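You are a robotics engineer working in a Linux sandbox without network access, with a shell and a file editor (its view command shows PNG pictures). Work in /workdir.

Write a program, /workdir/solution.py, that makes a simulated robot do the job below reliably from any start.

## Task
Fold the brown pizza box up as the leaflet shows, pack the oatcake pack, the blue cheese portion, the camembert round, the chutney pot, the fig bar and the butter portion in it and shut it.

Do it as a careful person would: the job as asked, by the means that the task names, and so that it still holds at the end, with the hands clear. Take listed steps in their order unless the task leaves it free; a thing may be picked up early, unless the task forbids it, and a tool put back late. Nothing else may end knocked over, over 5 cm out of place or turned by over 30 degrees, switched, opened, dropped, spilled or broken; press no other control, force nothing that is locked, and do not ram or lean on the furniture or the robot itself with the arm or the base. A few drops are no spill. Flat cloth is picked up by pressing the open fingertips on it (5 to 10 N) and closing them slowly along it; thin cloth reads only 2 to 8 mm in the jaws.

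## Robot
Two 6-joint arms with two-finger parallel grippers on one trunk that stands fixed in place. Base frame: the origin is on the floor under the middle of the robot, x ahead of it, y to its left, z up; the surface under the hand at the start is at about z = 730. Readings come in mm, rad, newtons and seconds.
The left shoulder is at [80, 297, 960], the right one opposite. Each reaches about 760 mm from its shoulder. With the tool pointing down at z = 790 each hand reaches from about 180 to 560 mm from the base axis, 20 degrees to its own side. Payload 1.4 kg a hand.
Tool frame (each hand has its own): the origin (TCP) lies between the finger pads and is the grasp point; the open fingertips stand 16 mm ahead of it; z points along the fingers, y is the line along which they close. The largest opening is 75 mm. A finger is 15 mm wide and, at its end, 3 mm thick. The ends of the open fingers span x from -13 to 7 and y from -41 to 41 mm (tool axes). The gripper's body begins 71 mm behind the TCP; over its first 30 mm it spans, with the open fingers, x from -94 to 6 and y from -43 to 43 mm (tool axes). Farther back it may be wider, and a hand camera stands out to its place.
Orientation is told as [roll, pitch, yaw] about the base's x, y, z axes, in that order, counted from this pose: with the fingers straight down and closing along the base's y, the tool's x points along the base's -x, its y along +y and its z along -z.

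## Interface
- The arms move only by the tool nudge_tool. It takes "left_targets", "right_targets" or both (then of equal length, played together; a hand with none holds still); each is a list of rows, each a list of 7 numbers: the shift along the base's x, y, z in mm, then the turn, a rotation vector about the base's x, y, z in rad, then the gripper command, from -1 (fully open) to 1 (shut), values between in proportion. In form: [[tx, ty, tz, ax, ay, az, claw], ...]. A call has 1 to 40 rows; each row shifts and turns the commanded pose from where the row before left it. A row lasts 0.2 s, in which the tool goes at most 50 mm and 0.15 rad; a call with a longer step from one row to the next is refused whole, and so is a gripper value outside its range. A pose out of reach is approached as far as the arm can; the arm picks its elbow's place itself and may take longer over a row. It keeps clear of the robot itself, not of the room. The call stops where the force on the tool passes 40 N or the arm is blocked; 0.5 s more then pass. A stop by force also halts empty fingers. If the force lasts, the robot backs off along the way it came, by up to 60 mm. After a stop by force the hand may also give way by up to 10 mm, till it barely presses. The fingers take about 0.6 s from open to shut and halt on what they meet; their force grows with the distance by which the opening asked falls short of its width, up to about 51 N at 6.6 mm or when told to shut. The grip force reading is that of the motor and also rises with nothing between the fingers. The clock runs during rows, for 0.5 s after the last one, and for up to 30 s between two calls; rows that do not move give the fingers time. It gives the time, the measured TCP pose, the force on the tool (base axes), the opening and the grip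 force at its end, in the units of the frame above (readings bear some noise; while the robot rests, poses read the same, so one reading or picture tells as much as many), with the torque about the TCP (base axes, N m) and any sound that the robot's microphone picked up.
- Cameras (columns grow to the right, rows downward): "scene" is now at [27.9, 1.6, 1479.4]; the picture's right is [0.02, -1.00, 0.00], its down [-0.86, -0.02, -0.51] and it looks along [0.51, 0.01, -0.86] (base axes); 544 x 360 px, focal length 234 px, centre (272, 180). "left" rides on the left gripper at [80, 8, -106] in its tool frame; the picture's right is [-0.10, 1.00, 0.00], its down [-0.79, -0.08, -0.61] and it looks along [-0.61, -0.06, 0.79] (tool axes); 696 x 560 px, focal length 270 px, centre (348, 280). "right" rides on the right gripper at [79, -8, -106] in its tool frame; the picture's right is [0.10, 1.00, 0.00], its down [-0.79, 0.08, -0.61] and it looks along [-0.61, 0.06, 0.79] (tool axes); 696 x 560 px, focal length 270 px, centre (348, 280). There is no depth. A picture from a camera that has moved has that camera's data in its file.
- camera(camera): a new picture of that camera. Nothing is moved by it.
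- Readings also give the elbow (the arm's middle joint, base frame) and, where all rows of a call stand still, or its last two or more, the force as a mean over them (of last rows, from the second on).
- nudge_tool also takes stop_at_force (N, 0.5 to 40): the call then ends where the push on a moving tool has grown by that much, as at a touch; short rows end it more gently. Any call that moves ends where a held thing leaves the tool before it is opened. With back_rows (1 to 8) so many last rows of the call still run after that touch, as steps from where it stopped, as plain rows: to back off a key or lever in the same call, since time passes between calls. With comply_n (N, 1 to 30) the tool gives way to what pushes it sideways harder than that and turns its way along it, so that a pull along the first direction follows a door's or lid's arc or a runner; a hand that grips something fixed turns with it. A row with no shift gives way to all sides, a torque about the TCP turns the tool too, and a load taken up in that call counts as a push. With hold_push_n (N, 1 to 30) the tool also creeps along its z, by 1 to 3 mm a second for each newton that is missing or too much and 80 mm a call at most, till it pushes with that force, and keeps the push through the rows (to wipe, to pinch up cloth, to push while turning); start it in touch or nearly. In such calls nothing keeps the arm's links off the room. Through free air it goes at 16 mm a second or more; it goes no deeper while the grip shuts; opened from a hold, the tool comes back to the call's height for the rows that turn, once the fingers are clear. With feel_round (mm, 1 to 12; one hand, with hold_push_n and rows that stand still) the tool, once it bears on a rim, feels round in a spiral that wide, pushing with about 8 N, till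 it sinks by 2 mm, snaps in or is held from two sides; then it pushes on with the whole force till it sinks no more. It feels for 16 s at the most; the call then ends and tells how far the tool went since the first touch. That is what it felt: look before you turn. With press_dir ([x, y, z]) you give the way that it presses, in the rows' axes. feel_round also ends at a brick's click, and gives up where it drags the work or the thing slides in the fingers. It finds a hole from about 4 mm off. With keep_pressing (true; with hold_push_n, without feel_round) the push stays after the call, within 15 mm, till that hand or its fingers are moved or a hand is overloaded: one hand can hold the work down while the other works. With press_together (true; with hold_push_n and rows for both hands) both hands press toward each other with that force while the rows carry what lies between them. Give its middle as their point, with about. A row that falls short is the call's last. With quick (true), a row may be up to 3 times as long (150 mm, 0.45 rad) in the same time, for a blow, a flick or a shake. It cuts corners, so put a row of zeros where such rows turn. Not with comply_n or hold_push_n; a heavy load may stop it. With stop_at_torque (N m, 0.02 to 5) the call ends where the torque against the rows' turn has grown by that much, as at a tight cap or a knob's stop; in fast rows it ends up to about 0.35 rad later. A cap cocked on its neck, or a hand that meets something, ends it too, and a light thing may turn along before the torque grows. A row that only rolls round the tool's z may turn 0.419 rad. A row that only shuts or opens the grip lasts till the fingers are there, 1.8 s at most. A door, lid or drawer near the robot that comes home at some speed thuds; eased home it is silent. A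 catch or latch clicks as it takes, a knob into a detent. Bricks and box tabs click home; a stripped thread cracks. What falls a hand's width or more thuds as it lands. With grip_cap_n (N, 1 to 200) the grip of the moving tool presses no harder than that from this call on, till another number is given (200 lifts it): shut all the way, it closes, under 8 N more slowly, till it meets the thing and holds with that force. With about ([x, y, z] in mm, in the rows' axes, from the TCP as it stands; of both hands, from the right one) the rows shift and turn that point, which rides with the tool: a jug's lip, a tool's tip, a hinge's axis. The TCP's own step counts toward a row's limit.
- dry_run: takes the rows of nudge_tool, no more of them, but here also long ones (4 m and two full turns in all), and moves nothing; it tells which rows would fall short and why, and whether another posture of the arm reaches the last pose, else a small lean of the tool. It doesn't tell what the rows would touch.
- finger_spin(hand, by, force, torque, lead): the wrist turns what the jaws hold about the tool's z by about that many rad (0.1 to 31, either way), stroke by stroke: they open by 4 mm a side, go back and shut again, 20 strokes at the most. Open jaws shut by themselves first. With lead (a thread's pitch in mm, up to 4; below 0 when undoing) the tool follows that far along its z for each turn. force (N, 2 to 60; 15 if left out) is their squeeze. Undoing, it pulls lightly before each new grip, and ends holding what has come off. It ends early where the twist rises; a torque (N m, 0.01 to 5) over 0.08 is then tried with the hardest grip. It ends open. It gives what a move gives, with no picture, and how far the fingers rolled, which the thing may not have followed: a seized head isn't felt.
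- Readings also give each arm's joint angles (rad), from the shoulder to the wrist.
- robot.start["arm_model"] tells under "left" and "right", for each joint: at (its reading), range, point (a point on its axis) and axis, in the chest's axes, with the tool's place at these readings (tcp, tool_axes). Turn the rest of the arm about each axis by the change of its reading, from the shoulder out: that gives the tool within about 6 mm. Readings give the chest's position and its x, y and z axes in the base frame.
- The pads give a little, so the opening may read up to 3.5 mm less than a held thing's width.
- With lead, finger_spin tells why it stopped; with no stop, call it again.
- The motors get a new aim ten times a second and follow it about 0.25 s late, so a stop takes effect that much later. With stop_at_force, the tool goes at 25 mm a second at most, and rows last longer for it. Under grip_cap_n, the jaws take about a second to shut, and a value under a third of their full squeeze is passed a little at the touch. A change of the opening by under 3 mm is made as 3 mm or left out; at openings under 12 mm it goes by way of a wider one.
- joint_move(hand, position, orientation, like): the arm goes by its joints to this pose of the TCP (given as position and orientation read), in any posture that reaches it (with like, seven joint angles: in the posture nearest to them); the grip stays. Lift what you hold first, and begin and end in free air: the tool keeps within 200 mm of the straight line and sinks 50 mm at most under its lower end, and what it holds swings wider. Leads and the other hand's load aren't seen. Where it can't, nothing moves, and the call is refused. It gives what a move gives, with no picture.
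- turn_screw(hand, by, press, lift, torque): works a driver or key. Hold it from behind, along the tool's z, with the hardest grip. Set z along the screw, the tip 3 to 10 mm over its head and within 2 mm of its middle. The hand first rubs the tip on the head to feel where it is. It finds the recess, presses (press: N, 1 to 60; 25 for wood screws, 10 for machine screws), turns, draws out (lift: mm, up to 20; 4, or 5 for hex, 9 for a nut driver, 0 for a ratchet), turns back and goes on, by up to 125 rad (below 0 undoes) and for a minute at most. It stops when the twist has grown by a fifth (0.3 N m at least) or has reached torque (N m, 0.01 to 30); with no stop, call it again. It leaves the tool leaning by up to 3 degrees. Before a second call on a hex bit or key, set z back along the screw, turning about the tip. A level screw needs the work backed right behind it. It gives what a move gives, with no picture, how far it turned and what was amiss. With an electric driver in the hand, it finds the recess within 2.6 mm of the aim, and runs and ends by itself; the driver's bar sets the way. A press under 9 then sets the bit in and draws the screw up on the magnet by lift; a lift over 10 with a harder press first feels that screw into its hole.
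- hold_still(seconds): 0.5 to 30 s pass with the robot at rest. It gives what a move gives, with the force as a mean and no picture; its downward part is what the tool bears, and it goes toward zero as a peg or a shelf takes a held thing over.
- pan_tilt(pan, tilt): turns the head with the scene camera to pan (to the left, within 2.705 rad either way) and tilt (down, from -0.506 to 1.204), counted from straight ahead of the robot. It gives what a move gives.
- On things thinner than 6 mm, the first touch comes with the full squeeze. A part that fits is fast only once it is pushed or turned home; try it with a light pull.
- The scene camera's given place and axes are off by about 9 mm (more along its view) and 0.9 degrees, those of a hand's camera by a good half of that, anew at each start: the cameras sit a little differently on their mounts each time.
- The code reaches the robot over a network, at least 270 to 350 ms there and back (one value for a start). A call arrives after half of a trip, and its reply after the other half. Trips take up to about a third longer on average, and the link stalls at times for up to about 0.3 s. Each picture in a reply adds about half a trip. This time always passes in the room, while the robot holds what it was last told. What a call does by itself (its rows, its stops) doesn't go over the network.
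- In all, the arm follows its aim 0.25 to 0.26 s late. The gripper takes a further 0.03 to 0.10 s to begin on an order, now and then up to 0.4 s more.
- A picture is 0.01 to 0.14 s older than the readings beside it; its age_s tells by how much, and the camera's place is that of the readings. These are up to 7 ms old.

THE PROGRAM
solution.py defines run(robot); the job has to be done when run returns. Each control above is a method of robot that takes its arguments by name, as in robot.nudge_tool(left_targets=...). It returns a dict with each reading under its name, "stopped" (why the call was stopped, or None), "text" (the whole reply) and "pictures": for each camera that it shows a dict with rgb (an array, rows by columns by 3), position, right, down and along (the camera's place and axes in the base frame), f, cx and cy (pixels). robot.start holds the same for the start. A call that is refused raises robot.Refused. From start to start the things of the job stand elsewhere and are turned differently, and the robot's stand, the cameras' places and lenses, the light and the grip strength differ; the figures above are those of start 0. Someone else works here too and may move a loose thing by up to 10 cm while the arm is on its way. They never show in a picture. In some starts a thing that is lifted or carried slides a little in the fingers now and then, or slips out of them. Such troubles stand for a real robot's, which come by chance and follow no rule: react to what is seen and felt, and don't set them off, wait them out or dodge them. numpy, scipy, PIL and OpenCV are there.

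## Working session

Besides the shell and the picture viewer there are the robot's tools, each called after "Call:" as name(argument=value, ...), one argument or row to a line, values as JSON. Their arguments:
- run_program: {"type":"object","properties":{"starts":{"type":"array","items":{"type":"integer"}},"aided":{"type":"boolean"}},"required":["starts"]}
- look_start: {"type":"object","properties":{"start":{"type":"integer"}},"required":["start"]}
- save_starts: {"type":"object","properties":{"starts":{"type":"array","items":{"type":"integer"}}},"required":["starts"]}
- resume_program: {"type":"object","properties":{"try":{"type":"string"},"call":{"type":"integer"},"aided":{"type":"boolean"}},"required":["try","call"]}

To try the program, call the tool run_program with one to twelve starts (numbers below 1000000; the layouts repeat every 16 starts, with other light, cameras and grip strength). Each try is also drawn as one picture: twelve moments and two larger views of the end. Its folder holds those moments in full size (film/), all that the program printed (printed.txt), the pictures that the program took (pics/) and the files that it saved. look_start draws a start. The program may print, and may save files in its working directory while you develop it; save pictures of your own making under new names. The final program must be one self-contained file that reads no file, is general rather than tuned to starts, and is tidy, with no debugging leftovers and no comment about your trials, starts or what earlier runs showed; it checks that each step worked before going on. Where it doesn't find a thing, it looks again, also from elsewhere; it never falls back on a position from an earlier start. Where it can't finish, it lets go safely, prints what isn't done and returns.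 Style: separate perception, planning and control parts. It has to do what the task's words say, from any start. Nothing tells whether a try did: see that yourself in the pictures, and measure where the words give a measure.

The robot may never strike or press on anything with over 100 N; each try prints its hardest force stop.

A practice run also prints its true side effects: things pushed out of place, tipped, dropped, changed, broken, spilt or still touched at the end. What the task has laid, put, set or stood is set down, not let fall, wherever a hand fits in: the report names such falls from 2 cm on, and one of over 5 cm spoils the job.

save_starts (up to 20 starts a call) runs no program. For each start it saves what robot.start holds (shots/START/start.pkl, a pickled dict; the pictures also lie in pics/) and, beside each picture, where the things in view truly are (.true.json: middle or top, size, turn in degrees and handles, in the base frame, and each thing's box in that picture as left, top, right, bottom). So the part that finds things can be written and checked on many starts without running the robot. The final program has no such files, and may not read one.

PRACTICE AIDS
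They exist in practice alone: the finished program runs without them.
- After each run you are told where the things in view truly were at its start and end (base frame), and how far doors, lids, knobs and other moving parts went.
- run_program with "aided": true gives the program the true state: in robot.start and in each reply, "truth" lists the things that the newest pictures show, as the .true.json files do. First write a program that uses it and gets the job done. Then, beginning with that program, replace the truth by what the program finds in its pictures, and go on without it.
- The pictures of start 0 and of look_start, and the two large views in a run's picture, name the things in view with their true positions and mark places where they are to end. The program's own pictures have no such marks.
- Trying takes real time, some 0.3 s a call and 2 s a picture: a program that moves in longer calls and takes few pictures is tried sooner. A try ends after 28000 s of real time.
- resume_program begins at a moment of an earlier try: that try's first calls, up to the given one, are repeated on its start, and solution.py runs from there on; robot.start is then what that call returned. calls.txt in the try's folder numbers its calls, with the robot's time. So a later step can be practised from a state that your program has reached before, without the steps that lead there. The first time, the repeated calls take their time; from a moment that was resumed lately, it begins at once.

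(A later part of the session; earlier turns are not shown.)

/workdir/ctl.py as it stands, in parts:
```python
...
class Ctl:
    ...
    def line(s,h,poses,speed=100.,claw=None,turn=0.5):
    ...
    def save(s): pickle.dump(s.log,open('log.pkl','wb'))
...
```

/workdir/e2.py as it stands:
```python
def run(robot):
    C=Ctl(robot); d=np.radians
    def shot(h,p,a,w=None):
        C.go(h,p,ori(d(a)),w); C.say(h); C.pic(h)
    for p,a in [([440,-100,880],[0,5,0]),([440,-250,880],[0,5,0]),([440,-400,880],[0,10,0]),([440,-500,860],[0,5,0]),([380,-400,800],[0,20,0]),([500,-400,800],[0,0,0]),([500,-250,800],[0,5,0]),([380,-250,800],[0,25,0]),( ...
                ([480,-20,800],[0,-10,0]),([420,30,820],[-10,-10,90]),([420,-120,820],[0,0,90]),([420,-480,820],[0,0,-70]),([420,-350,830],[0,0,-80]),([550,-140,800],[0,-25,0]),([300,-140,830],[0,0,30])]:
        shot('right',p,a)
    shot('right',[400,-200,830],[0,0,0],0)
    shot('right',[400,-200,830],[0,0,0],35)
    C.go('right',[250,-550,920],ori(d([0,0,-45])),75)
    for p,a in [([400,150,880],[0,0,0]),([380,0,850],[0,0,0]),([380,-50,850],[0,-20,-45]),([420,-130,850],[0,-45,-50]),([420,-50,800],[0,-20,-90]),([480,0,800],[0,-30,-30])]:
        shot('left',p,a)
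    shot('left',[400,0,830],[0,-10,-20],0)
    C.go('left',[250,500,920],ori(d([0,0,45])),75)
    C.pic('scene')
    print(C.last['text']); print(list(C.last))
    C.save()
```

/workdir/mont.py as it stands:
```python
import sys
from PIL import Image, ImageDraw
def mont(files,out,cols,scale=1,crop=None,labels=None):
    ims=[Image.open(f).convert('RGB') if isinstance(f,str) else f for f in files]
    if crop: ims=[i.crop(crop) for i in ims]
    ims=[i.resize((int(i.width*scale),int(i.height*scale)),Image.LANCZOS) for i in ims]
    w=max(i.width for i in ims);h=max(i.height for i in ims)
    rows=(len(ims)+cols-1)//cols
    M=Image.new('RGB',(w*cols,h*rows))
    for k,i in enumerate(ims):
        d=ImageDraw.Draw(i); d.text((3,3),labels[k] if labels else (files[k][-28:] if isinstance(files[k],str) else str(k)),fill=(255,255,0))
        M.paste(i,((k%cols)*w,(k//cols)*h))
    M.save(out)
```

Call:
run_program(
  starts=[3],
  aided=true,
)

```text
start 3: the program crashed; ended at 2 s after 2 calls; force stops 0; side effects: none; picture: runs/004_start3/film.png
truly, at the start (base frame, mm): brown pizza box middle [419.0, -136.0, 731.0], turned -179.0 degrees; oatcake pack middle [337.0, 185.0, 743.0], turned -85.0 degrees; brown pizza box inside top [419.0, -138.0, 733.0], turned -179.0 degrees; blue cheese portion middle [343.0, 109.0, 742.0], turned -85.0 degrees; camembert round middle [422.0, 192.0, 743.0], turned -85.0 degrees; chutney pot middle [428.0, 117.0, 743.0], turned -85.0 degrees; fig bar middle [506.0, 200.0, 742.0], turned -85.0 degrees; butter portion middle [513.0, 124.0, 742.0], turned -85.0 degrees; brown pizza box right front ear middle [297.0, -14.0, 731.0], turned to -0.0 degrees (shut 90.0, open 0.0); brown pizza box right side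 middle [300.0, -139.0, 731.0], turned to 0.0 degrees (shut 90.0, open 0.0); brown pizza box front wall middle [415.0, -12.0, 731.0], turned to -0.0 degrees (shut 90.0, open 0.0); brown pizza box wall top middle [415.0, 15.0, 731.0], turned to -0.0 degrees (shut 90.0, open 0.0); brown pizza box inner wall middle [414.0, 43.0, 731.0], turned to 0.0 degrees (shut 90.0, open 0.0); brown pizza box right back ear middle [303.0, -262.0, 731.0], turned to 0.0 degrees (shut 90.0, open 0.0); steel tray middle [425.0, 154.0, 736.0], turned -85.0 degrees; brown pizza box left front ear middle [534.0, -8.0, 731.0], turned to -0.0 degrees (shut 90.0, open 0.0)
truly, at the end (base frame, mm): brown pizza box middle [419.0, -136.0, 731.0], turned -179.0 degrees; oatcake pack middle [337.0, 185.0, 743.0], turned -85.0 degrees; brown pizza box inside top [419.0, -138.0, 733.0], turned -179.0 degrees; blue cheese portion middle [343.0, 109.0, 742.0], turned -85.0 degrees; camembert round middle [422.0, 192.0, 743.0], turned -85.0 degrees; chutney pot middle [428.0, 117.0, 743.0], turned -85.0 degrees; fig bar middle [506.0, 200.0, 742.0], turned -85.0 degrees; butter portion middle [513.0, 124.0, 742.0], turned -85.0 degrees; brown pizza box front wall middle [415.0, -12.0, 731.0], turned to -0.0 degrees (shut 90.0, open 0.0); brown pizza box left side middle [537.0, -133.0, 731.0], turned to 0.0 degrees (shut 90.0, open 0.0); brown pizza box wall top middle [415.0, 15.0, 731.0], turned to -0.0 degrees (shut 90.0, open 0.0); brown pizza box left front ear middle [534.0, -8.0, 731.0], turned to -0.0 degrees (shut 90.0, open 0.0); brown pizza box right side middle [300.0, -139.0, 731.0], turned to 0.0 degrees (shut 90.0, open 0.0); brown pizza box inner wall middle [414.0, 43.0, 731.0],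 turned to 0.0 degrees (shut 90.0, open 0.0); brown pizza box back wall middle [422.0, -260.0, 731.0], turned to -0.0 degrees (shut 90.0, open 0.0); brown pizza box right front ear middle [297.0, -14.0, 731.0], turned to -0.0 degrees (shut 90.0, open 0.0)
truly, parts that move: brown pizza box right front ear turns from 90 (shut) to 0 (open) degrees: -0 at the start, -0 to -0 on the way, -0 at the end; brown pizza box right side turns from 90 (shut) to 0 (open) degrees: 0 at the start, 0 to 0 on the way, 0 at the end; brown pizza box front wall turns from 90 (shut) to 0 (open) degrees: -0 at the start, -0 to -0 on the way, -0 at the end; brown pizza box wall top turns from 90 (shut) to 0 (open) degrees: -0 at the start, -0 to -0 on the way, -0 at the end; brown pizza box inner wall turns from 90 (shut) to 0 (open) degrees: 0 at the start, 0 to 0 on the way, 0 at the end; brown pizza box right back ear turns from 90 (shut) to 0 (open) degrees: 0 at the start, 0 to 0 on the way, 0 at the end; brown pizza box left front ear turns from 90 (shut) to 0 (open) degrees: -0 at the start, -0 to -0 on the way, -0 at the end; brown pizza box left side turns from 90 (shut) to 0 (open) degrees: 0 at the start, 0 to 0 on the way, 0 at the end
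1  right at [ 442.8 -103.2  879.4] err [ 2.8 -3.2 -0.6] rot [ 0.3 -0.3 -0.5] F [-8.3 -5.2 -2.2] w 75.1
Traceback (most recent call last):
  File "solution.py", line 97, in run
    shot('right',p,a)
    ~~~~^^^^^^^^^^^^^
  File "solution.py", line 94, in shot
    C.go(h,p,ori(d(a)),w); C.say(h); C.pic(h)
                                     ~~~~~^^^
  File "solution.py", line 83, in pic
    r=s.robot.camera(camera=cam); s.n+=1; s.take(r); P=dict(r['pictures'][cam]); P['cam']=cam; P['truth']=r.get('truth'); P['n']=s.n
                                          ~~~~~~^^^
  File "solution.py", line 66, in take
    for H in s.H.values(): H.read(r)
                           ~~~~~~^^^
  File "solution.py", line 44, in read
    h=s.name; s.p=np.array(r[h+'_position']); s.R=ori(r[h+'_orientation'])
                           ~^^^^^^^^^^^^^^^
KeyError: 'left_position'
```

```bash
cd /workdir; sed -i "s/r=s.robot.camera(camera=cam); s.n+=1; s.take(r);/r=s.robot.camera(camera=cam); s.n+=1;/" ctl.py; cat >> e2.py <<'E'
    import os; print(os.getcwd(), os.path.exists('/workdir/runs/003_start3/log.pkl'))
E
cat kin.py ctl.py e2.py > solution.py
```

```text
(no output)
```

Call:
run_program(
  starts=[3],
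  aided=true,
)

```text
start 3: the program ran to its end; ended at 82 s after 53 calls; force stops 0; side effects: none; picture: runs/005_start3/film.png
truly, at the start (base frame, mm): brown pizza box middle [419.0, -136.0, 731.0], turned -179.0 degrees; oatcake pack middle [337.0, 185.0, 743.0], turned -85.0 degrees; brown pizza box inside top [419.0, -138.0, 733.0], turned -179.0 degrees; blue cheese portion middle [343.0, 109.0, 742.0], turned -85.0 degrees; camembert round middle [422.0, 192.0, 743.0], turned -85.0 degrees; chutney pot middle [428.0, 117.0, 743.0], turned -85.0 degrees; fig bar middle [506.0, 200.0, 742.0], turned -85.0 degrees; butter portion middle [513.0, 124.0, 742.0], turned -85.0 degrees; brown pizza box right front ear middle [297.0, -14.0, 731.0], turned to -0.0 degrees (shut 90.0, open 0.0); brown pizza box right side middle [300.0, -139.0, 731.0], turned to 0.0 degrees (shut 90.0, open 0.0); brown pizza box front wall middle [415.0, -12.0, 731.0], turned to -0.0 degrees (shut 90.0, open 0.0); brown pizza box wall top middle [415.0, 15.0, 731.0], turned to -0.0 degrees (shut 90.0, open 0.0); brown pizza box inner wall middle [414.0, 43.0, 731.0], turned to 0.0 degrees (shut 90.0, open 0.0); brown pizza box right back ear middle [303.0, -262.0, 731.0], turned to 0.0 degrees (shut 90.0, open 0.0); steel tray middle [425.0, 154.0, 736.0], turned -85.0 degrees; brown pizza box left front ear middle [534.0, -8.0, 731.0], turned to -0.0 degrees (shut 90.0, open 0.0)
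truly, at the end (base frame, mm): brown pizza box middle [419.0, -136.0, 731.0], turned -179.0 degrees; oatcake pack middle [337.0, 185.0, 743.0], turned -85.0 degrees; brown pizza box inside top [419.0, -138.0, 733.0], turned -179.0 degrees; blue cheese portion middle [343.0, 109.0, 742.0], turned -85.0 degrees; camembert round middle [422.0, 192.0, 743.0], turned -85.0 degrees; chutney pot middle [428.0, 117.0, 743.0], turned -85.0 degrees; fig bar middle [506.0, 200.0, 742.0], turned -85.0 degrees; butter portion middle [513.0, 124.0, 742.0], turned -85.0 degrees; brown pizza box right lid wing middle [316.0, -385.0, 731.0], turned to 0.0 degrees (shut 90.0, open 0.0); brown pizza box lid flap middle [428.0, -492.0, 731.0], turned to 0.0 degrees (shut 90.0, open 0.0); brown pizza box lid middle [425.0, -378.0, 731.0], turned to 0.0 degrees (shut 90.0, open 0.0); brown pizza box right back ear middle [303.0, -262.0, 731.0], turned to 0.0 degrees (shut 90.0, open 0.0); brown pizza box left lid wing middle [534.0, -379.0, 731.0], turned to 0.0 degrees (shut 90.0, open 0.0); brown pizza box back wall middle [422.0, -260.0, 731.0], turned to -0.0 degrees (shut 90.0, open 0.0); steel tray middle [425.0, 154.0, 736.0], turned -85.0 degrees
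truly, parts that move: brown pizza box right front ear turns from 90 (shut) to 0 (open) degrees: -0 at the start, -0 to -0 on the way, -0 at the end; brown pizza box right side turns from 90 (shut) to 0 (open) degrees: 0 at the start, 0 to 0 on the way, 0 at the end; brown pizza box front wall turns from 90 (shut) to 0 (open) degrees: -0 at the start, -0 to -0 on the way, -0 at the end; brown pizza box wall top turns from 90 (shut) to 0 (open) degrees: -0 at the start, -0 to -0 on the way, -0 at the end; brown pizza box inner wall turns from 90 (shut) to 0 (open) degrees: 0 at the start, 0 to 0 on the way, 0 at the end; brown pizza box right back ear turns from 90 (shut) to 0 (open) degrees: 0 at the start, 0 to 0 on the way, 0 at the end; brown pizza box left front ear turns from 90 (shut) to 0 (open) degrees: -0 at the start, -0 to -0 on the way, -0 at the end; brown pizza box left side turns from 90 (shut) to 0 (open) degrees: 0 at the start, 0 to 0 on the way, 0 at the end
.1 -350.4  826.2] err [-0.9 -0.4 -3.8] rot [-0.4  0.5  1.4] F [ 5.7 -1.   0.4] w 75.1
29  right at [ 552.7 -138.4  801. ] err [2.7 1.6 1. ] rot [ 0.3 -0.6 -0.2] F [-8.5 -2.5  1.1] w 75.1
31  right at [ 297.  -140.   829.1] err [-3.   0.  -0.9] rot [-0.2  0.7  0.1] F [ 3.3  2.3 -2.4] w 75.1
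33  right at [ 399.3 -201.3  829.2] err [-0.7 -1.3 -0.8] rot [ 0.4  0.3 -0. ] F [-6.5 -2.   0.8] w 0.0
35  right at [ 398.  -200.7  830.1] err [-2.  -0.7  0.1] rot [ 0.3  0.7 -0.6] F [-5.8 -1.2  0.4] w 35.0
38  left at [400.9 149.4 877.6] err [ 0.9 -0.6 -2.4] rot [-0.2  0.3 -0.1] F [-7.4  1.6 -0.9] w 75.1
40  left at [375.5  -2.4 851. ] err [-4.5 -2.4  1. ] rot [-0.8  0.3 -0.6] F [-6.5  5.8 -1.5] w 75.1
42  left at [378.3 -50.  845.3] err [-1.7  0.  -4.7] rot [0.  0.8 0.2] F [ 7.  -6.1 -0.2] w 75.1
44  left at [ 419.6 -129.9  852.6] err [-0.4  0.1  2.6] rot [-0.2  0.4 -0.3] F [ 0.5 -0.2  2.4] w 75.1
46  left at [420.3 -51.4 800.7] err [ 0.3 -1.4  0.7] rot [-0.5  0.1  0.9] F [-7.9  6.2  0.5] w 75.1
48  left at [478.9   0.8 794.4] err [-1.1  0.8 -5.6] rot [ 0.7  0.3 -0.1] F [ 6.4 -6.1 -1.9] w 75.1
50  left at [404.7  -3.  831.8] err [ 4.7 -3.   1.8] rot [-0.8 -1.1 -0.7] F [-6.3  7.  -0.4] w 0.0
time_s: 81.4
left_position: [249.5, 502.6, 918.2]
left_orientation: [0.009, 0.002, 0.789]
left_ft_force: [-3.6, -3.8, -1.8]
left_moment: [-0.03, -0.06, 0.07]
left_gripper_width: 74.8
left_gripper_force: 0.1
left_joint angles: [-0.81, 0.216, 0.0, 1.831, 1.096, 1.58, -0.021]
left_elbow: [113.0, 356.1, 1218.0]
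right_position: [250.0, -550.4, 920.5]
right_orientation: [0.007, 0.003, -0.782]
right_ft_force: [-2.0, 4.0, -1.5]
right_moment: [-0.07, 0.0, -0.04]
right_gripper_width: 75.1
right_gripper_force: 0.0
right_joint angles: [-0.908, 0.353, 0.0, 1.648, 1.147, 1.564, -0.126]
right_elbow: [128.1, -388.2, 1207.8]
left joints allow a turn about the tool's z of: [2.094, -2.094]
chest position: [-0.1, 0.0, 959.8]
chest axes: [[1.0, 0.0, 0.0], [0.0, 1.0, -0.0001], [0.0, 0.0001, 1.0]]
head pan, tilt: [-0.152, 1.091]
['stopped', 'text', 'time_s', 'left_position', 'left_orientation', 'left_ft_force', 'left_moment', 'left_gripper_width', 'left_gripper_force', 'left_joint angles', 'left_elbow', 'right_position', 'right_orientation', 'right_ft_force', 'right_moment', 'right_gripper_width', 'right_gripper_force', 'right_joint angles', 'right_elbow', "left joints allow a turn about the tool's z of", 'chest position', 'chest axes', 'head pan, tilt', 'truth', 'pictures']
/workdir/runs/005_start3 True
```

```bash
cd /workdir; head -16 runs/005_start3/printed.txt; python3 -c "
from mont import *
import pickle
L=pickle.load(open('runs/005_start3/log.pkl','rb'))
mont([Image.fromarray(P['rgb']).rotate(180) for P in L[:25]],'v/m.png',5,0.55)
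"
```

```text
1  right at [ 441.1 -104.5  880.7] err [ 1.1 -4.5  0.7] rot [ 0.1 -0.  -0.3] F [-10.8  -5.9  -2.1] w 75.1
3  right at [ 440.1 -254.2  876.3] err [ 0.1 -4.2 -3.7] rot [-0.5  0.3 -0.6] F [ 7.6  1.2 -0.2] w 75.1
5  right at [ 439.5 -403.2  881.1] err [-0.5 -3.2  1.1] rot [-0.5 -0.4 -1.1] F [-9.5  2.3 -1.7] w 75.1
7  right at [ 440.2 -503.2  860.8] err [ 0.2 -3.2  0.8] rot [-0.5 -0.5 -1. ] F [-8.6  3.4 -0.8] w 75.1
9  right at [ 377.7 -399.   799.2] err [-2.3  1.  -0.8] rot [0.1 0.4 0.6] F [-0.3 -0.2  2.6] w 75.1
11  right at [ 504.7 -399.   803.2] err [4.7 1.  3.2] rot [-0.1 -0.9 -0.3] F [-8.8 -0.3  0.3] w 75.1
13  right at [ 499.6 -246.2  801. ] err [-0.4  3.8  1. ] rot [ 0.6 -0.4  0.8] F [-11.7  -0.6   0.8] w 75.1
15  right at [ 375.5 -250.6  797.2] err [-4.5 -0.6 -2.8] rot [-0.2  1.4 -0.2] F [ 6.2 -0.6 -3.3] w 75.1
17  right at [379.4 -17.3 802.2] err [-0.6  2.7  2.2] rot [-0.  -0.1  0.6] F [-6.9 -4.7  0.8] w 75.1
19  right at [484.  -19.6 803.1] err [4.  0.4 3.1] rot [ 0.4 -0.5 -0.1] F [-4.5 -3.7  0.9] w 75.1
21  right at [418.4  30.2 813.5] err [-1.6  0.2 -6.5] rot [-0.1  0.7 -0.2] F [ 6.2  6.5 -1.1] w 75.1
23  right at [ 417.7 -125.5  815.5] err [-2.3 -5.5 -4.5] rot [-0.7  0.9 -0.8] F [ 6.3  3.2 -2.4] w 75.1
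25  right at [ 418.8 -482.2  820.2] err [-1.2 -2.2  0.2] rot [-0.6  0.5  0.5] F [-7.5  3.3 -0.7] w 75.1
27  right at [ 419.1 -350.4  826.2] err [-0.9 -0.4 -3.8] rot [-0.4  0.5  1.4] F [ 5.7 -1.   0.4] w 75.1
29  right at [ 552.7 -138.4  801. ] err [2.7 1.6 1. ] rot [ 0.3 -0.6 -0.2] F [-8.5 -2.5  1.1] w 75.1
31  right at [ 297.  -140.   829.1] err [-3.   0.  -0.9] rot [-0.2  0.7  0.1] F [ 3.3  2.3 -2.4] w 75.1
```

View /workdir/v/m.png

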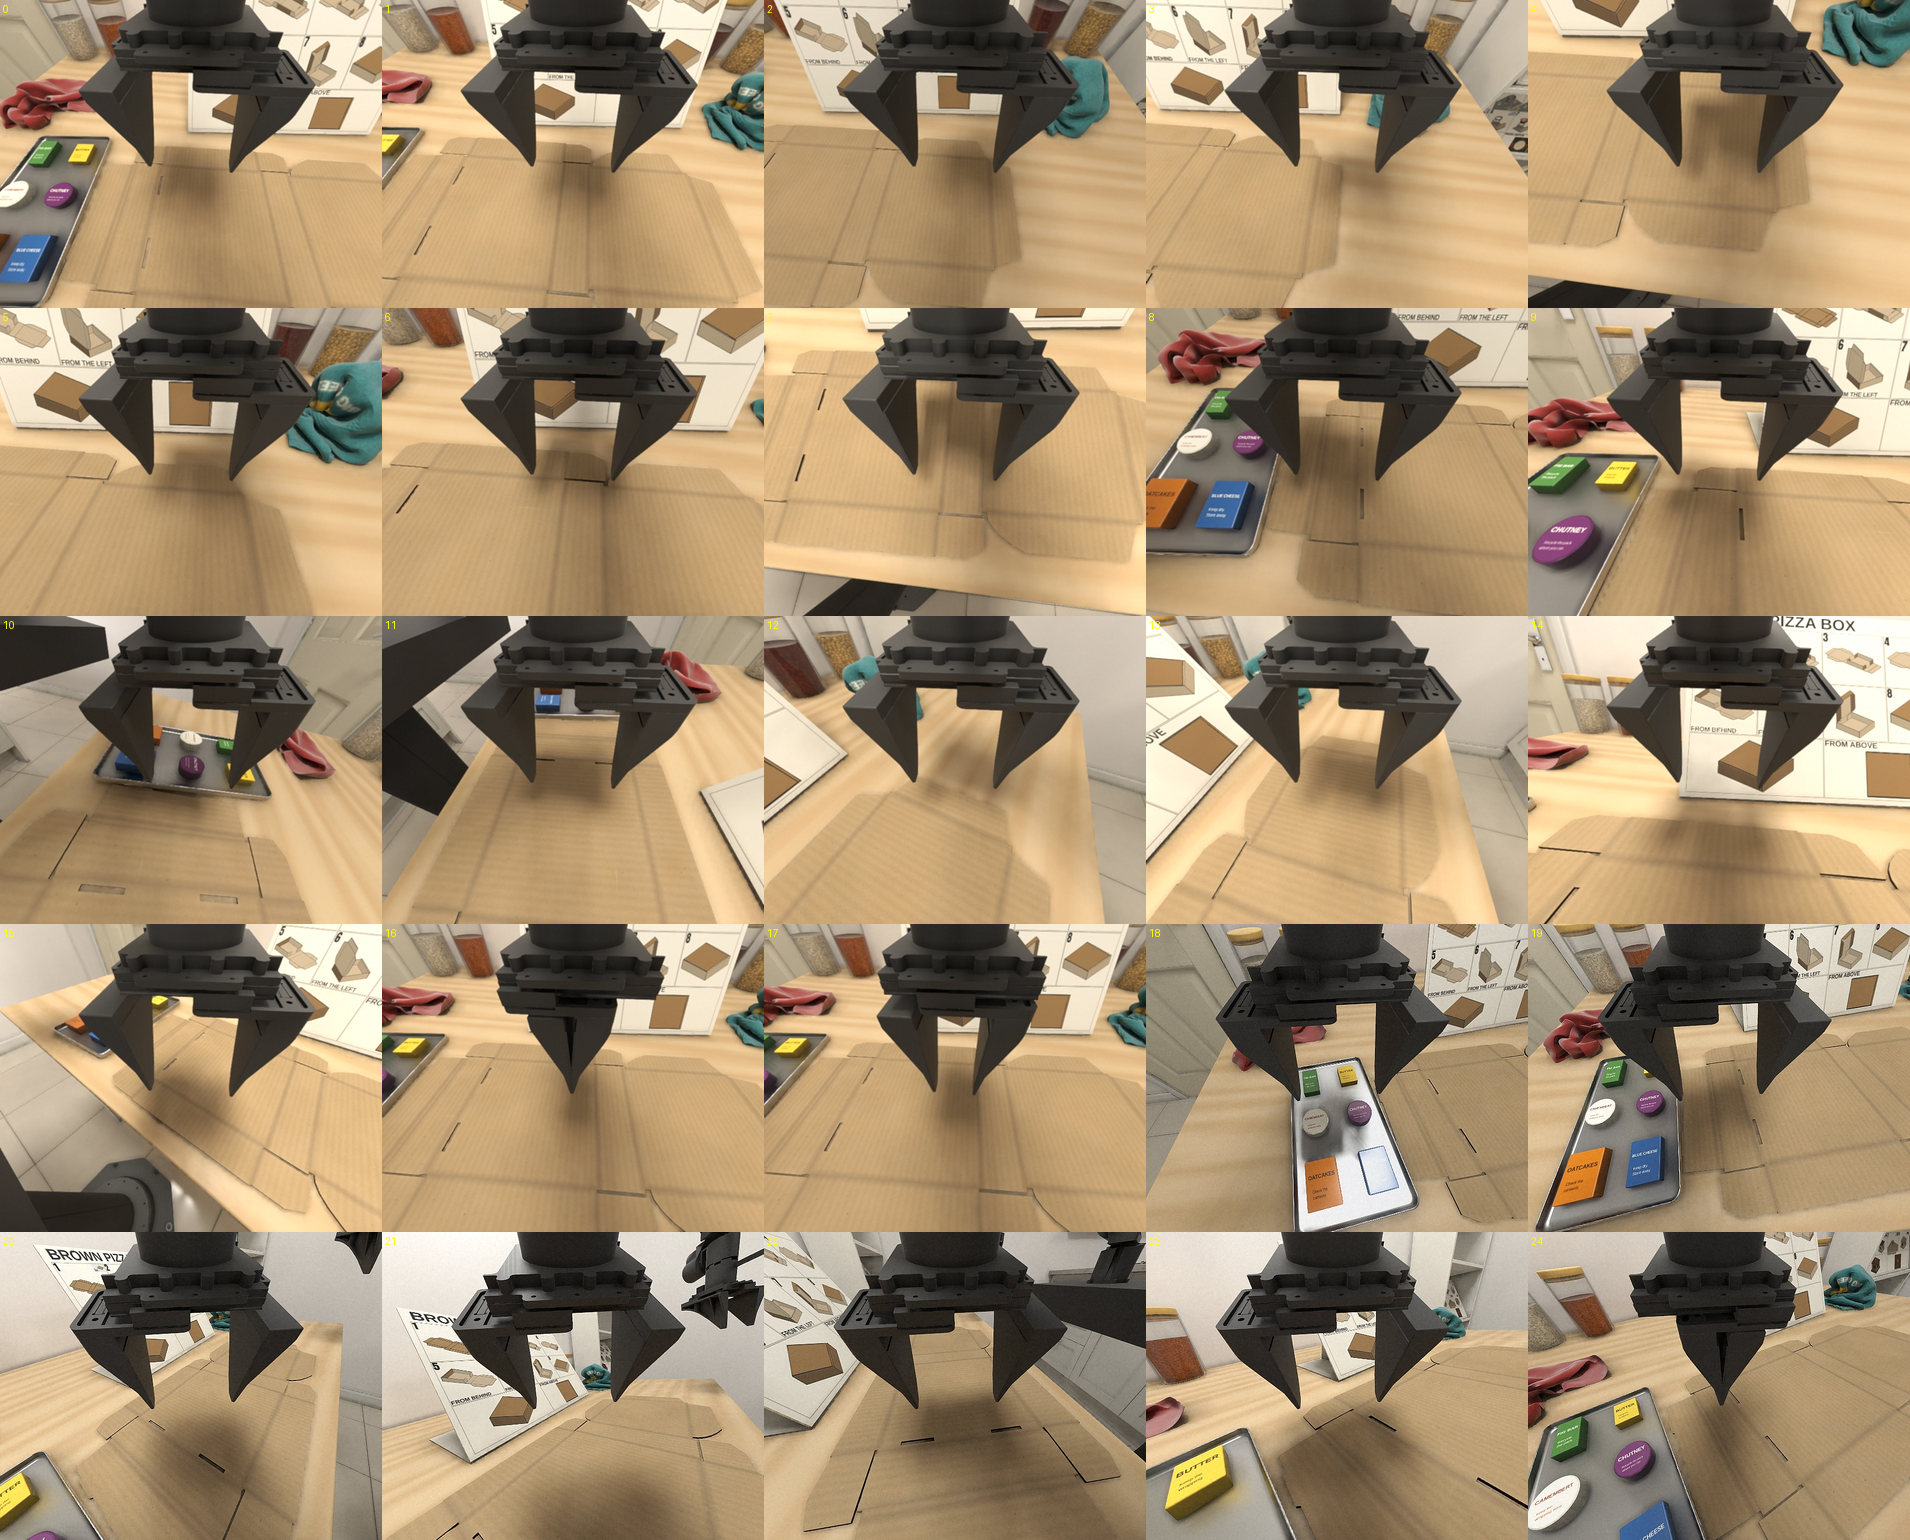

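```bash
cd /workdir; cat > rect.py <<'E'
import numpy as np, cv2, pickle
from PIL import Image
from scipy.spatial.transform import Rotation as Rot
def camRt(P): 
    R=np.array([P['right'],P['down'],P['along']]); U,_,V=np.linalg.svd(R); return U@V,np.array(P['position'])
def proj(P,R,t,X):
    c=(X-t)@R.T; return np.stack([P['cx']+P['f']*c[...,0]/c[...,2],P['cy']+P['f']*c[...,1]/c[...,2]],-1),c[...,2]
def boxT(c,yaw):
    a=np.radians(yaw); return np.array([[np.cos(a),-np.sin(a),0],[np.sin(a),np.cos(a),0],[0,0,1]]),np.array([c[0],c[1],730.])
def rectify(P,R,t,B,s=2.5,X=(-165,165),Y=(-400,230),z=3):
    ys=np.arange(Y[1],Y[0],-1/s); xs=np.arange(X[1],X[0],-1/s)
    G=np.stack([np.repeat(xs[:,None],len(ys),1),np.repeat(ys[None],len(xs),0),np.full((len(xs),len(ys)),z)],-1)
    uv,d=proj(P,R,t,G@B[0].T+B[1]); uv[d<1]=-10
    return cv2.remap(P['rgb'],uv[...,0].astype('f4'),uv[...,1].astype('f4'),cv2.INTER_CUBIC)
E
python3 - <<'E'
from rect import *
L=pickle.load(open('runs/005_start3/log.pkl','rb'))
T={t['name']:t for P in L for t in P['truth']}
a=np.array(T['brown pizza box inner wall']['centre'])-T['brown pizza box lid flap']['centre']; print(np.degrees(np.arctan2(-a[0],a[1])))
B=boxT([419,-136],1.45)
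out=[]
for i in (7,1):
    P=L[i]; im=rectify(P,*camRt(P),B).astype(float)
    im=np.clip((im-np.median(im[300:600,500:1000],axis=(0,1)))*2.5+140,0,255).astype('u1')
    for x in(-94,94): 
        for y in (-99,99,148,-148,-336): cv2.circle(im,(int((230-y)*2.5),int((165-x)*2.5)),3,(255,0,0),-1)
    out.append(im)
Image.fromarray(np.vstack(out)).save('v/m.png')
E
```

```text
1.4989867154553984
```

View /workdir/v/m.png

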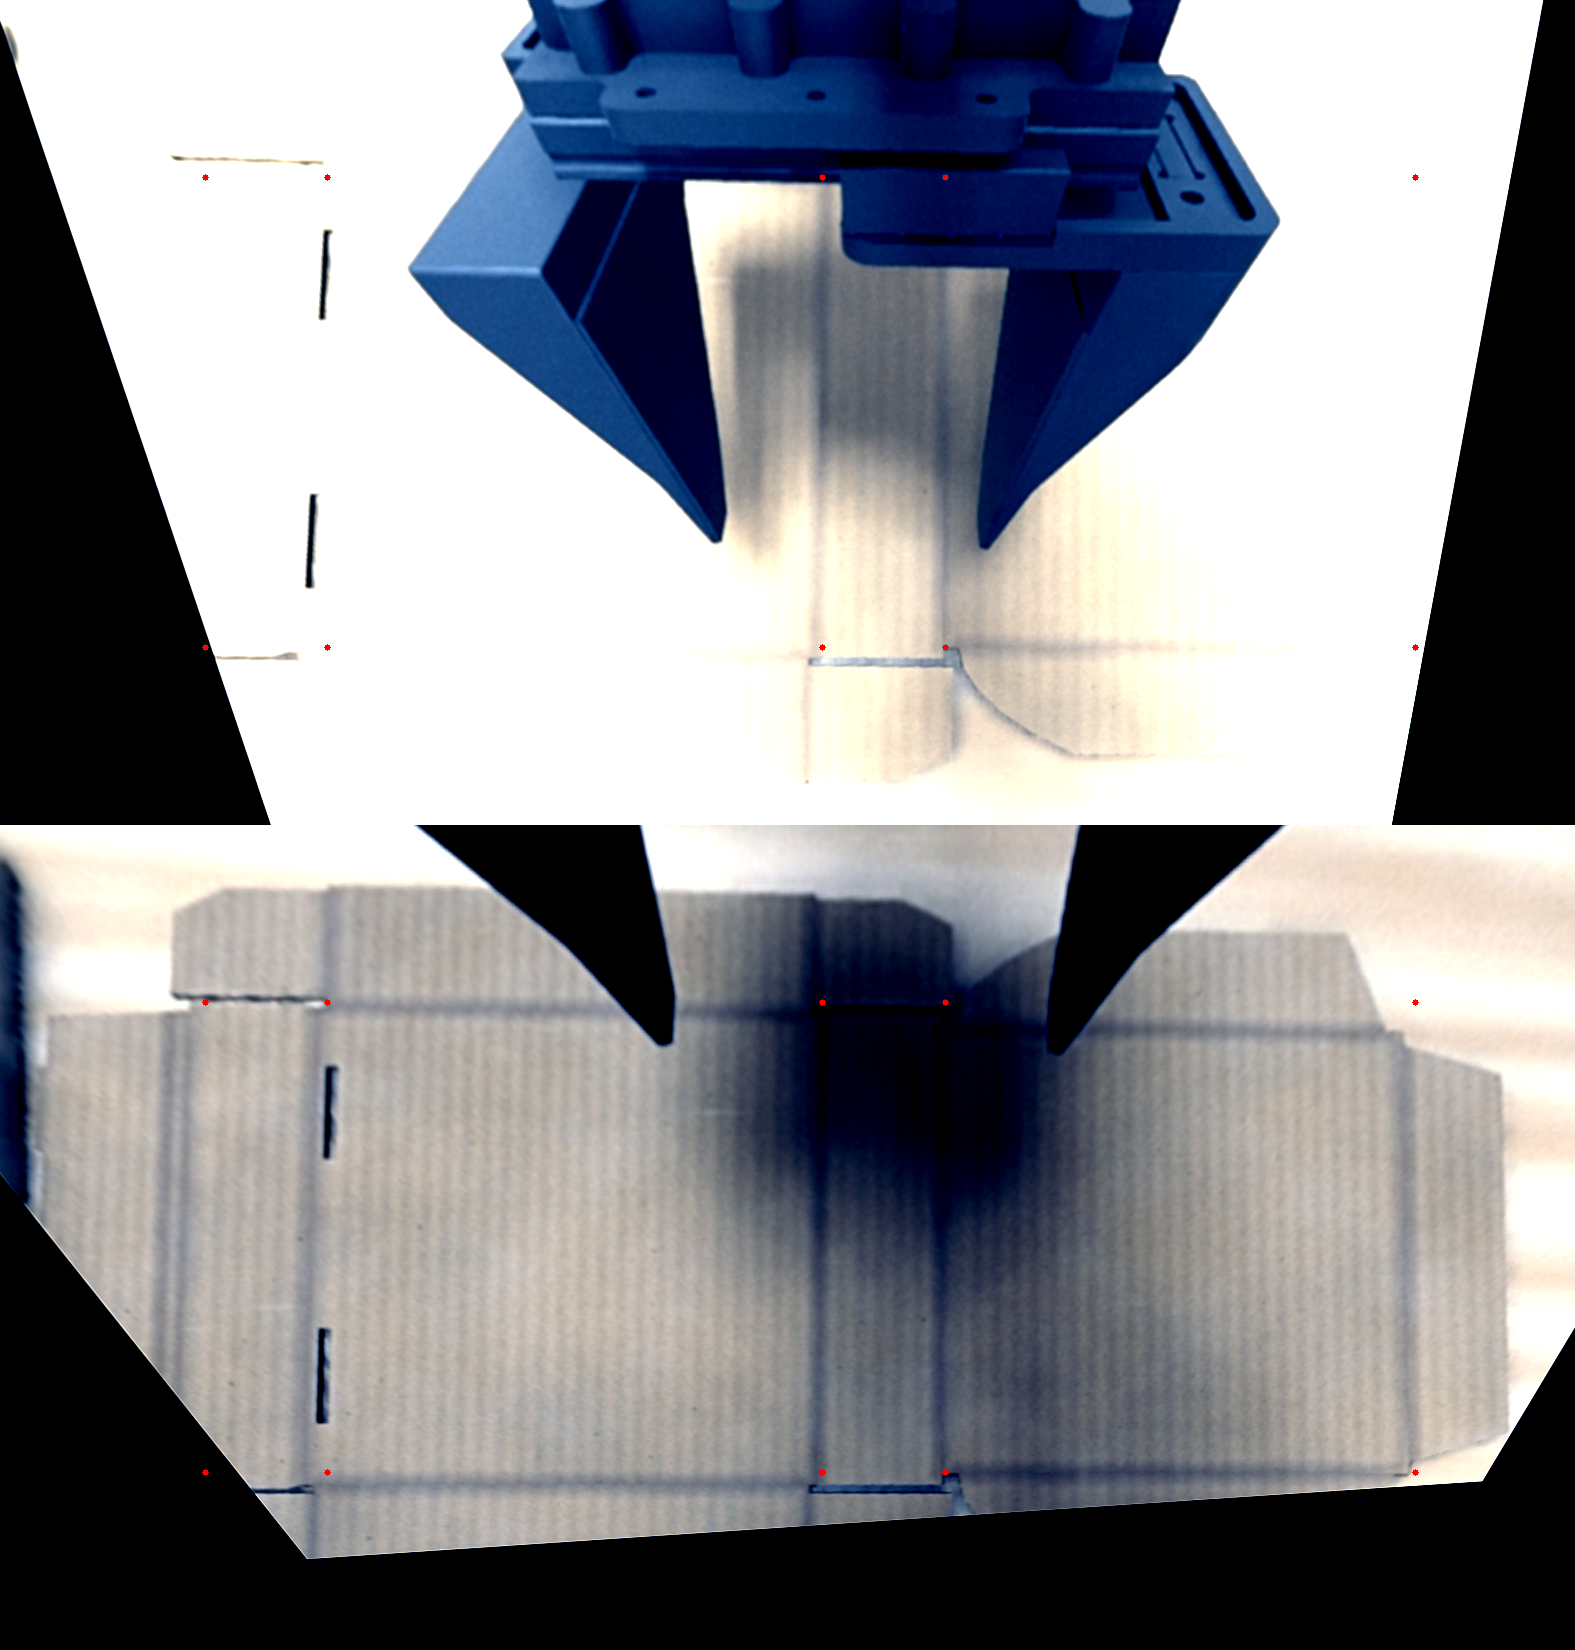

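```bash
cd /workdir; cat > fitc.py <<'E'
from rect import *
from scipy.optimize import least_squares
from scipy.ndimage import gaussian_filter1d, map_coordinates
CRE=[((-94,-90),(-94,90)),((94,-90),(94,90)),((-85,99),(85,99)),((-85,-99.2),(85,-99.2)),((-85,-148.2),(85,-148.2)),((-80,-336.3),(80,-336.3)),((-89.6,-160),(-89.6,-325)),((89.6,-160),(89.6,-325)),
 ((-100,95.4),(-138,95.4)),((100,95.4),(138,95.4)),((-100,-95.9),(-138,-95.9)),((100,-95.9),(138,-95.9))]
def samples(segs,step=10):
    C=[];N=[];T=[]
    for a,b in segs:
        a=np.array(a,float);b=np.array(b,float);L=np.linalg.norm(b-a);t=(b-a)/L;n=max(int(L/step),1)
        for k in range(n): C.append(a+(b-a)*(k+.5)/n);T.append(t);N.append([-t[1],t[0]])
    z=lambda v,h:np.c_[v,np.full(len(v),h)]
    return z(C,3),z(T,0),z(N,0)
def fit(P,B,R,t,ranges=(14,8,5,4)):
    g=np.log(P['rgb'].astype('f4').mean(2)+5); dark=cv2.dilate((P['rgb'].max(2).astype(int)-P['rgb'].min(2)<18).astype('u1'),np.ones((5,5)))
    C,T,N=samples(CRE); C=C@B[0].T+B[1];T=T@B[0].T;N=N@B[0].T
    for rg in ranges:
        s=np.arange(-rg-8,rg+8.1,.5); a=np.linspace(-5,5,9)
        G=C[:,None,None]+N[:,None,None]*s[None,:,None,None]+T[:,None,None]*a[None,None,:,None]
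        uv,d=proj(P,R,t,G); ok=((d>10)&(uv[...,0]>1)&(uv[...,0]<g.shape[1]-2)&(uv[...,1]>1)&(uv[...,1]<g.shape[0]-2))
        pr=map_coordinates(g,[uv[...,1],uv[...,0]],order=1).mean(2)
        bad=map_coordinates(dark,[uv[...,1],uv[...,0]],order=0).max((1,2))
        ok=ok.all((1,2))&(bad==0)
        rid=gaussian_filter1d(pr,4,axis=1)-gaussian_filter1d(pr,10,axis=1,mode='nearest')
        rid[:,:16]=0;rid[:,-16:]=0
        k=rid.argmin(1); st=-rid.min(1); ok&=(st>0.012)&(st<0.08)&(k>16)&(k<len(s)-17)
        M=C+N*s[k][:,None]; uv,_=proj(P,R,t,M[ok]); ray=np.c_[(uv-[P['cx'],P['cy']])/P['f'],np.ones(len(uv))]
        def res(x):
            w=ray@(R@Rot.from_rotvec(x[:3]).as_matrix().T); tt=t+x[3:]
            X=tt+w*((733-tt[2])/w[:,2])[:,None]
            return np.r_[((X-C[ok])*N[ok]).sum(1),x[:3]*3,x[3:]*.02]
        o=least_squares(res,np.zeros(6),loss='cauchy',f_scale=max(.6,rg/6),x_scale=[.01]*3+[1]*3); x=o.x
        R=R@Rot.from_rotvec(x[:3]).as_matrix().T; t=t+x[3:]
    return R,t,ok.sum(),np.median(abs(o.fun[:-6]))
if __name__=='__main__':
    np.set_printoptions(precision=1,suppress=True)
    L=pickle.load(open('runs/005_start3/log.pkl','rb')); B=boxT([419,-136],1.5); S=0;W=0
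    for i,P in enumerate(L[:-1]):
        R0,t0=camRt(P); R,t,n,e=fit(P,B,R0,t0); H=P['hands'][P['cam']]
        dR=R.T@R0; tip=t+dR@(H[0]-t0)
        print(i,P['cam'],n,round(e,2),'dcam',t-t0,'drot',np.degrees(Rot.from_matrix(dR).as_rotvec()),'in tool',np.degrees(Rot.from_matrix(dR).as_rotvec())@H[1],'dtcp',tip-H[0],np.sign(H[3]))
        if n>40 and e<.5:
            im=rectify(P,R,t,B,s=3).astype('f4').mean(2); Q=dict(P); Q['rgb']=cv2.erode((P['rgb'].max(2).astype(int)-P['rgb'].min(2)>25).astype('u1')|(np.arange(560)<230)[:,None].astype('u1'),np.ones((5,5))).astype('f4')
            m=cv2.erode((rectify(Q,R,t,B,s=3)>.99).astype('f4'),np.ones((5,5)))
            lg=np.log(np.maximum(im,0)+5); hp=lg-cv2.GaussianBlur(lg*m,(0,0),25)/(cv2.GaussianBlur(m,(0,0),25)+1e-6)
            ys=np.arange(230,-400,-1/3); xs=np.arange(165,-165,-1/3); c=(t-B[1])@B[0]
            w=m/((xs[:,None]-c[0])**2+(ys[None]-c[1])**2+c[2]**2)**3*1e12
            S=S+hp*w;W=W+w
    im=np.clip(S/(W+1e-9)*700+140,0,255).astype('u1'); im=cv2.cvtColor(im,cv2.COLOR_GRAY2RGB)
    for y in range(-400,230,50): cv2.putText(im,str(y),((230-y)*3,12),0,.4,(255,0,0)); cv2.line(im,((230-y)*3,0),((230-y)*3,25),(255,0,0))
    for x in range(-150,151,50): cv2.putText(im,str(x),(0,(165-x)*3),0,.4,(255,0,0)); cv2.line(im,(0,(165-x)*3),(25,(165-x)*3),(255,0,0))
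    Image.fromarray(im).save('v/m.png')
E
python3 fitc.py
```

```text
0 right 79 0.13 dcam [-2.1  4.2 -4.5] drot [-0.6 -2.1  0.4] in tool [ 0.6 -2.1 -0.3] dtcp [ 2.   3.5 -1.9] [-1.  1. -1.  1. -1. -1.]
1 right 115 0.43 dcam [-3.5  3.2 -3. ] drot [-1.2 -1.8  0.3] in tool [ 1.2 -1.8 -0.2] dtcp [-0.2  1.4 -0.9] [-1. -1.  1. -1.  1. -1.]
2 right 110 0.03 dcam [-2.8  2.  -1.1] drot [-1.7 -1.5  0.3] in tool [ 1.7 -1.6 -0. ] dtcp [ 0.3 -1.1  0.4] [-1.  1. -1.  1.  1. -1.]
3 right 80 0.03 dcam [-3.8  2.7  1. ] drot [-2.1 -0.9  0.2] in tool [ 2.1 -1.  -0. ] dtcp [-2.1 -1.1  1.9] [-1.  1. -1. -1. -1. -1.]
4 right 65 0.02 dcam [-1.9  1.3 -2.2] drot [-1.5 -1.5  0.7] in tool [ 1.7 -1.5 -0.1] dtcp [ 1.2 -1.6 -1.4] [ 1.  1.  1. -1.  1.  1.]
5 right 54 0.07 dcam [-3.5  1.4  0.2] drot [-1.8 -1.2  0. ] in tool [ 1.8 -1.2 -0.1] dtcp [-1.4 -1.7  1.7] [ 1.  1. -1. -1. -1.  1.]
6 right 60 0.03 dcam [-1.1  3.3 -3.6] drot [-0.9 -1.5  0.9] in tool [ 1.  -1.5 -0.8] dtcp [ 1.8  2.6 -1.8] [ 1.  1. -1.  1. -1.  1.]
7 right 97 0.38 dcam [-3.6  2.3 -5.5] drot [-1.2 -2.   0.7] in tool [ 1.4 -2.  -0.1] dtcp [ 0.8 -0.1 -4.7] [ 1. -1.  1.  1. -1.  1.]
8 right 54 0.11 dcam [-5.4  4.1 -6.1] drot [ 0.1 -2.4  0.7] in tool [ 0.1 -2.4 -0.7] dtcp [-0.6  5.  -3.4] [ 1.  1. -1.  1.  1.  1.]
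9 right 30 0.05 dcam [-12.7   0.2  -1.6] drot [ 1.1 -3.3  1.4] in tool [-1.3 -3.3 -1.2] dtcp [-8.   4.2  4.4] [-1.  1. -1. -1.  1. -1.]
10 right 0 nan dcam [ -86.5   27.7 -171.3] drot [  1.9 -60.3  -0.7] in tool [59.5 -3.7 -9.1] dtcp [ -12.8   29.3 -113.9] [ 1. -1.  1. -1. -1. -1.]
11 right 39 0.02 dcam [2.2 6.8 2.3] drot [-0.8 -1.   0.4] in tool [ 1.   0.8 -0.3] dtcp [3.6 5.2 1. ] [-1. -1.  1.  1.  1. -1.]
12 right 33 0.06 dcam [-11.7  -2.   -4. ] drot [-0.8 -3.   1.4] in tool [-2.6 -1.8 -1.3] dtcp [-4.4 -2.5 -1.1] [-1.  1. -1.  1.  1.  1.]
13 right 58 0.11 dcam [-0.3  2.6 -0.4] drot [-1.4 -0.6  0.4] in tool [-0.3 -1.5 -0.4] dtcp [1.3 0.2 1.8] [ 1. -1.  1. -1.  1.  1.]
14 right 26 0.04 dcam [-3.9  6.9 -1. ] drot [-1.3 -2.2 -0.6] in tool [ 1.5 -2.2 -0. ] dtcp [-1.6  4.3  3.2] [ 1.  1. -1. -1.  1. -1.]
15 right 88 0.03 dcam [-2.   4.  -2.6] drot [-0.6 -2.1  0.2] in tool [ 1.6 -1.5 -0.2] dtcp [ 1.8  3.1 -0.6] [ 1. -1.  1.  1. -1. -1.]
16 right 111 0.09 dcam [-3.   2.3 -2.8] drot [-0.9 -2.   0.5] in tool [ 0.9 -2.  -0.5] dtcp [ 0.7  1.3 -0.1] [-1.  1. -1.  1. -1.  1.]
17 right 107 0.08 dcam [-3.2  2.2 -2.8] drot [-0.9 -2.   0.4] in tool [ 0.9 -2.  -0.4] dtcp [ 0.5  1.1 -0.2] [-1.  1. -1.  1. -1.  1.]
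18 left 38 0.15 dcam [ 4.1 -1.1  5.2] drot [ 3.   0.8 -1.2] in tool [-3.   0.9  1.2] dtcp [2.4 2.9 3.7] [-1.  1. -1. -1. -1. -1.]
19 left 79 0.07 dcam [3.7 0.7 0.9] drot [ 3.3 -0.4 -0.8] in tool [-3.3 -0.3  0.8] dtcp [4.3 5.8 1. ] [ 1.  1. -1.  1. -1.  1.]
20 left 56 0.26 dcam [55.2  9.2 40.3] drot [ 3.4 12.8 -0.5] in tool [ 6.4 11.5 -1.8] dtcp [36.  13.4 21.8] [ 1. -1.  1. -1. -1. -1.]
21 left 47 0.07 dcam [  2.8 -44.2   1.4] drot [ 3.6 -0.7  1.1] in tool [-2.8  2.3  1.2] dtcp [  5.1 -41.5  -4.3] [ 1.  1.  1. -1. -1. -1.]
22 left 36 0.47 dcam [ 29.    5.7 -10.2] drot [-1.9  3.9 -4.2] in tool [ 5.1 -1.8  2.6] dtcp [15.8  4.4 -5.5] [-1.  1. -1.  1. -1. -1.]
23 left 43 0.19 dcam [-24.5  22.7  25.2] drot [ 2.7  0.4 -0.6] in tool [-1.6  1.7  1.6] dtcp [-25.6  24.2  21.3] [-1. -1.  1. -1.  1.  1.]
24 left 58 0.3 dcam [  6.3  24.  -24. ] drot [-5.7 -0.3 -1. ] in tool [ 5.3 -2.3 -0.1] dtcp [  6.   13.6 -18.4] [ 1.  1. -1.  1. -1.  1.]
numpy/_core/fromnumeric.py:3860: RuntimeWarning: Mean of empty slice.
  return _methods._mean(a, axis=axis, dtype=dtype,
numpy/_core/_methods.py:144: RuntimeWarning: invalid value encountered in scalar divide
  ret = ret.dtype.type(ret / rcount)
```

View /workdir/v/m.png

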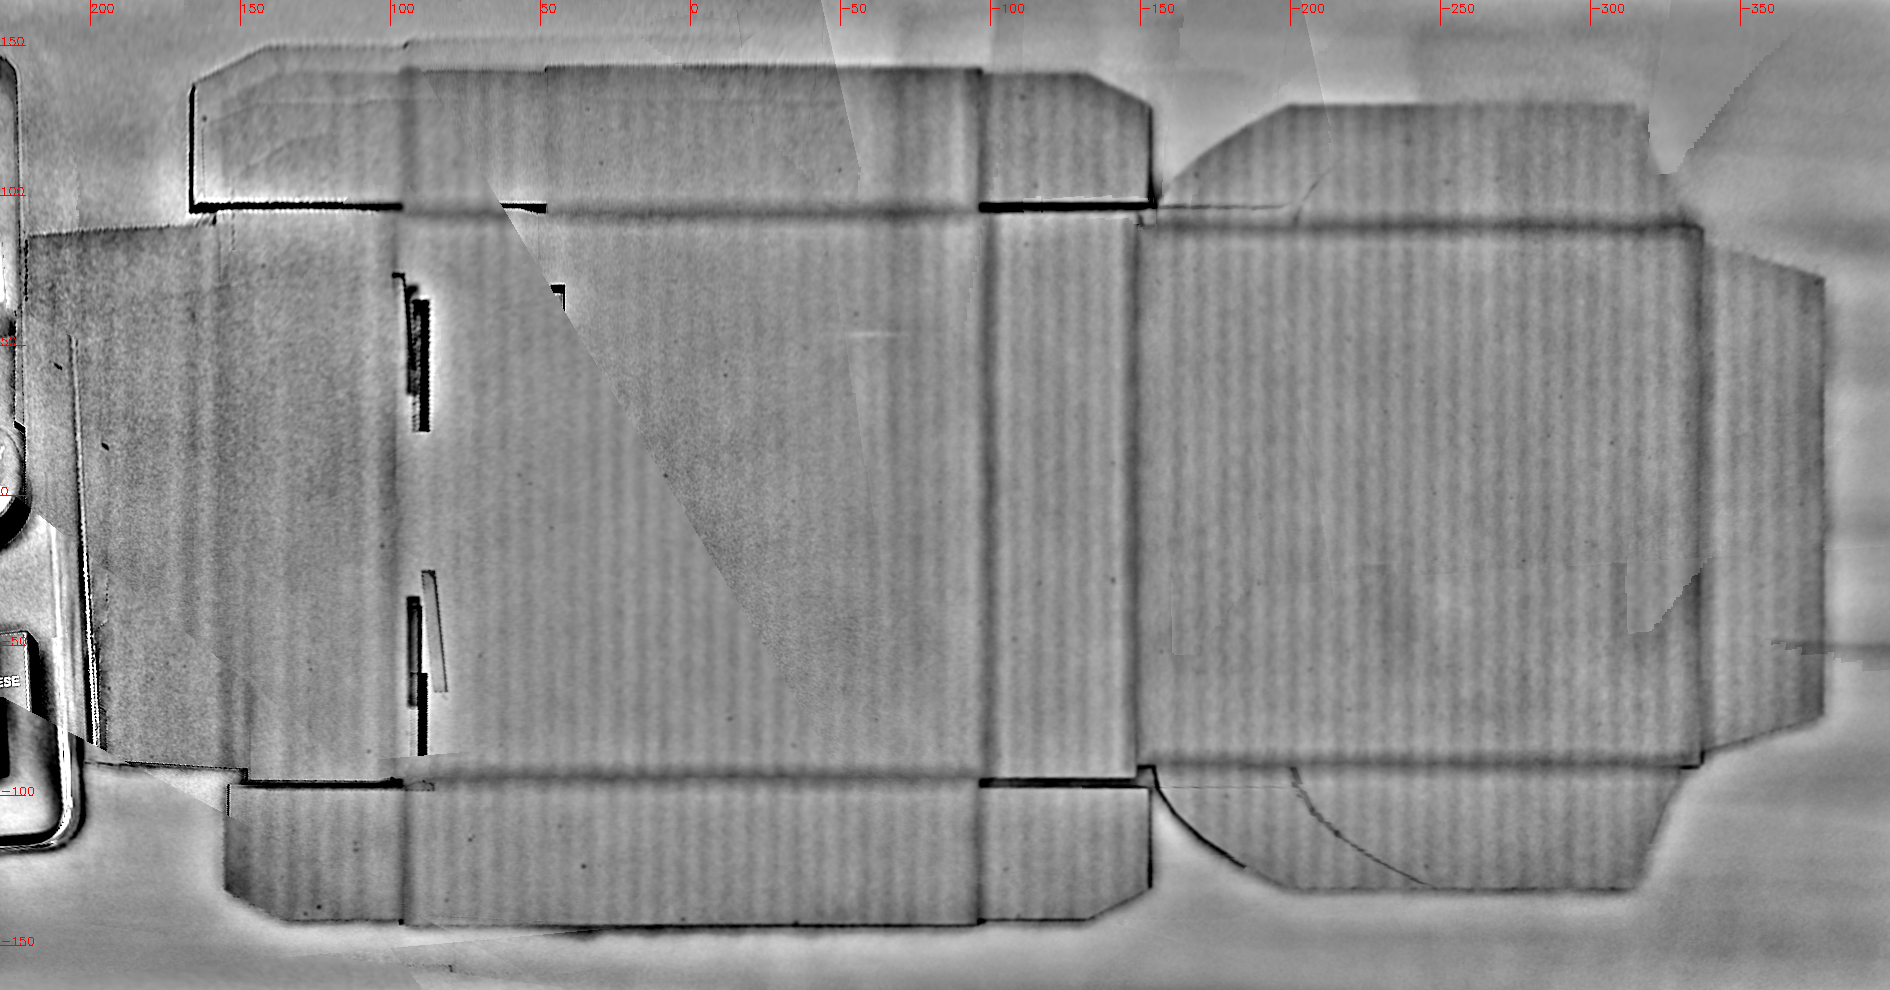

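```bash
cd /workdir; sed -i 's/if n>40 and e<.5:/if i in (0,1,2,3,4,5,6,7,8,11,13,15,16,17,19):/' fitc.py; python3 fitc.py >/dev/null 2>&1; python3 - <<'E'
from fitc import *
L=pickle.load(open('runs/002_start0/log.pkl','rb')) if 0 else None
import json
out=[]
for n in (22,17):
    P=json.load(open(f'runs/002_start0/pics/0{n}_right.json')); P['rgb']=np.array(Image.open(f'runs/002_start0/pics/0{n}_right.png').convert('RGB'))
    B=boxT([495,-238],-3); R,t,k,e=fit(P,B,*camRt(P)); print(k,e)
    im=rectify(P,R,t,B,s=3,Y=(60,230)).astype(float); im=np.clip((im-np.median(im[500:700,100:400],axis=(0,1)))*3+140,0,255).astype('u1'); out.append(im)
m=np.array(Image.open('v/m.png'))[:,:510]
Image.fromarray(np.hstack(out+[m])).save('v/m2.png')
E
```

```text
45 0.05238549528327368
54 0.07751308593236633
```

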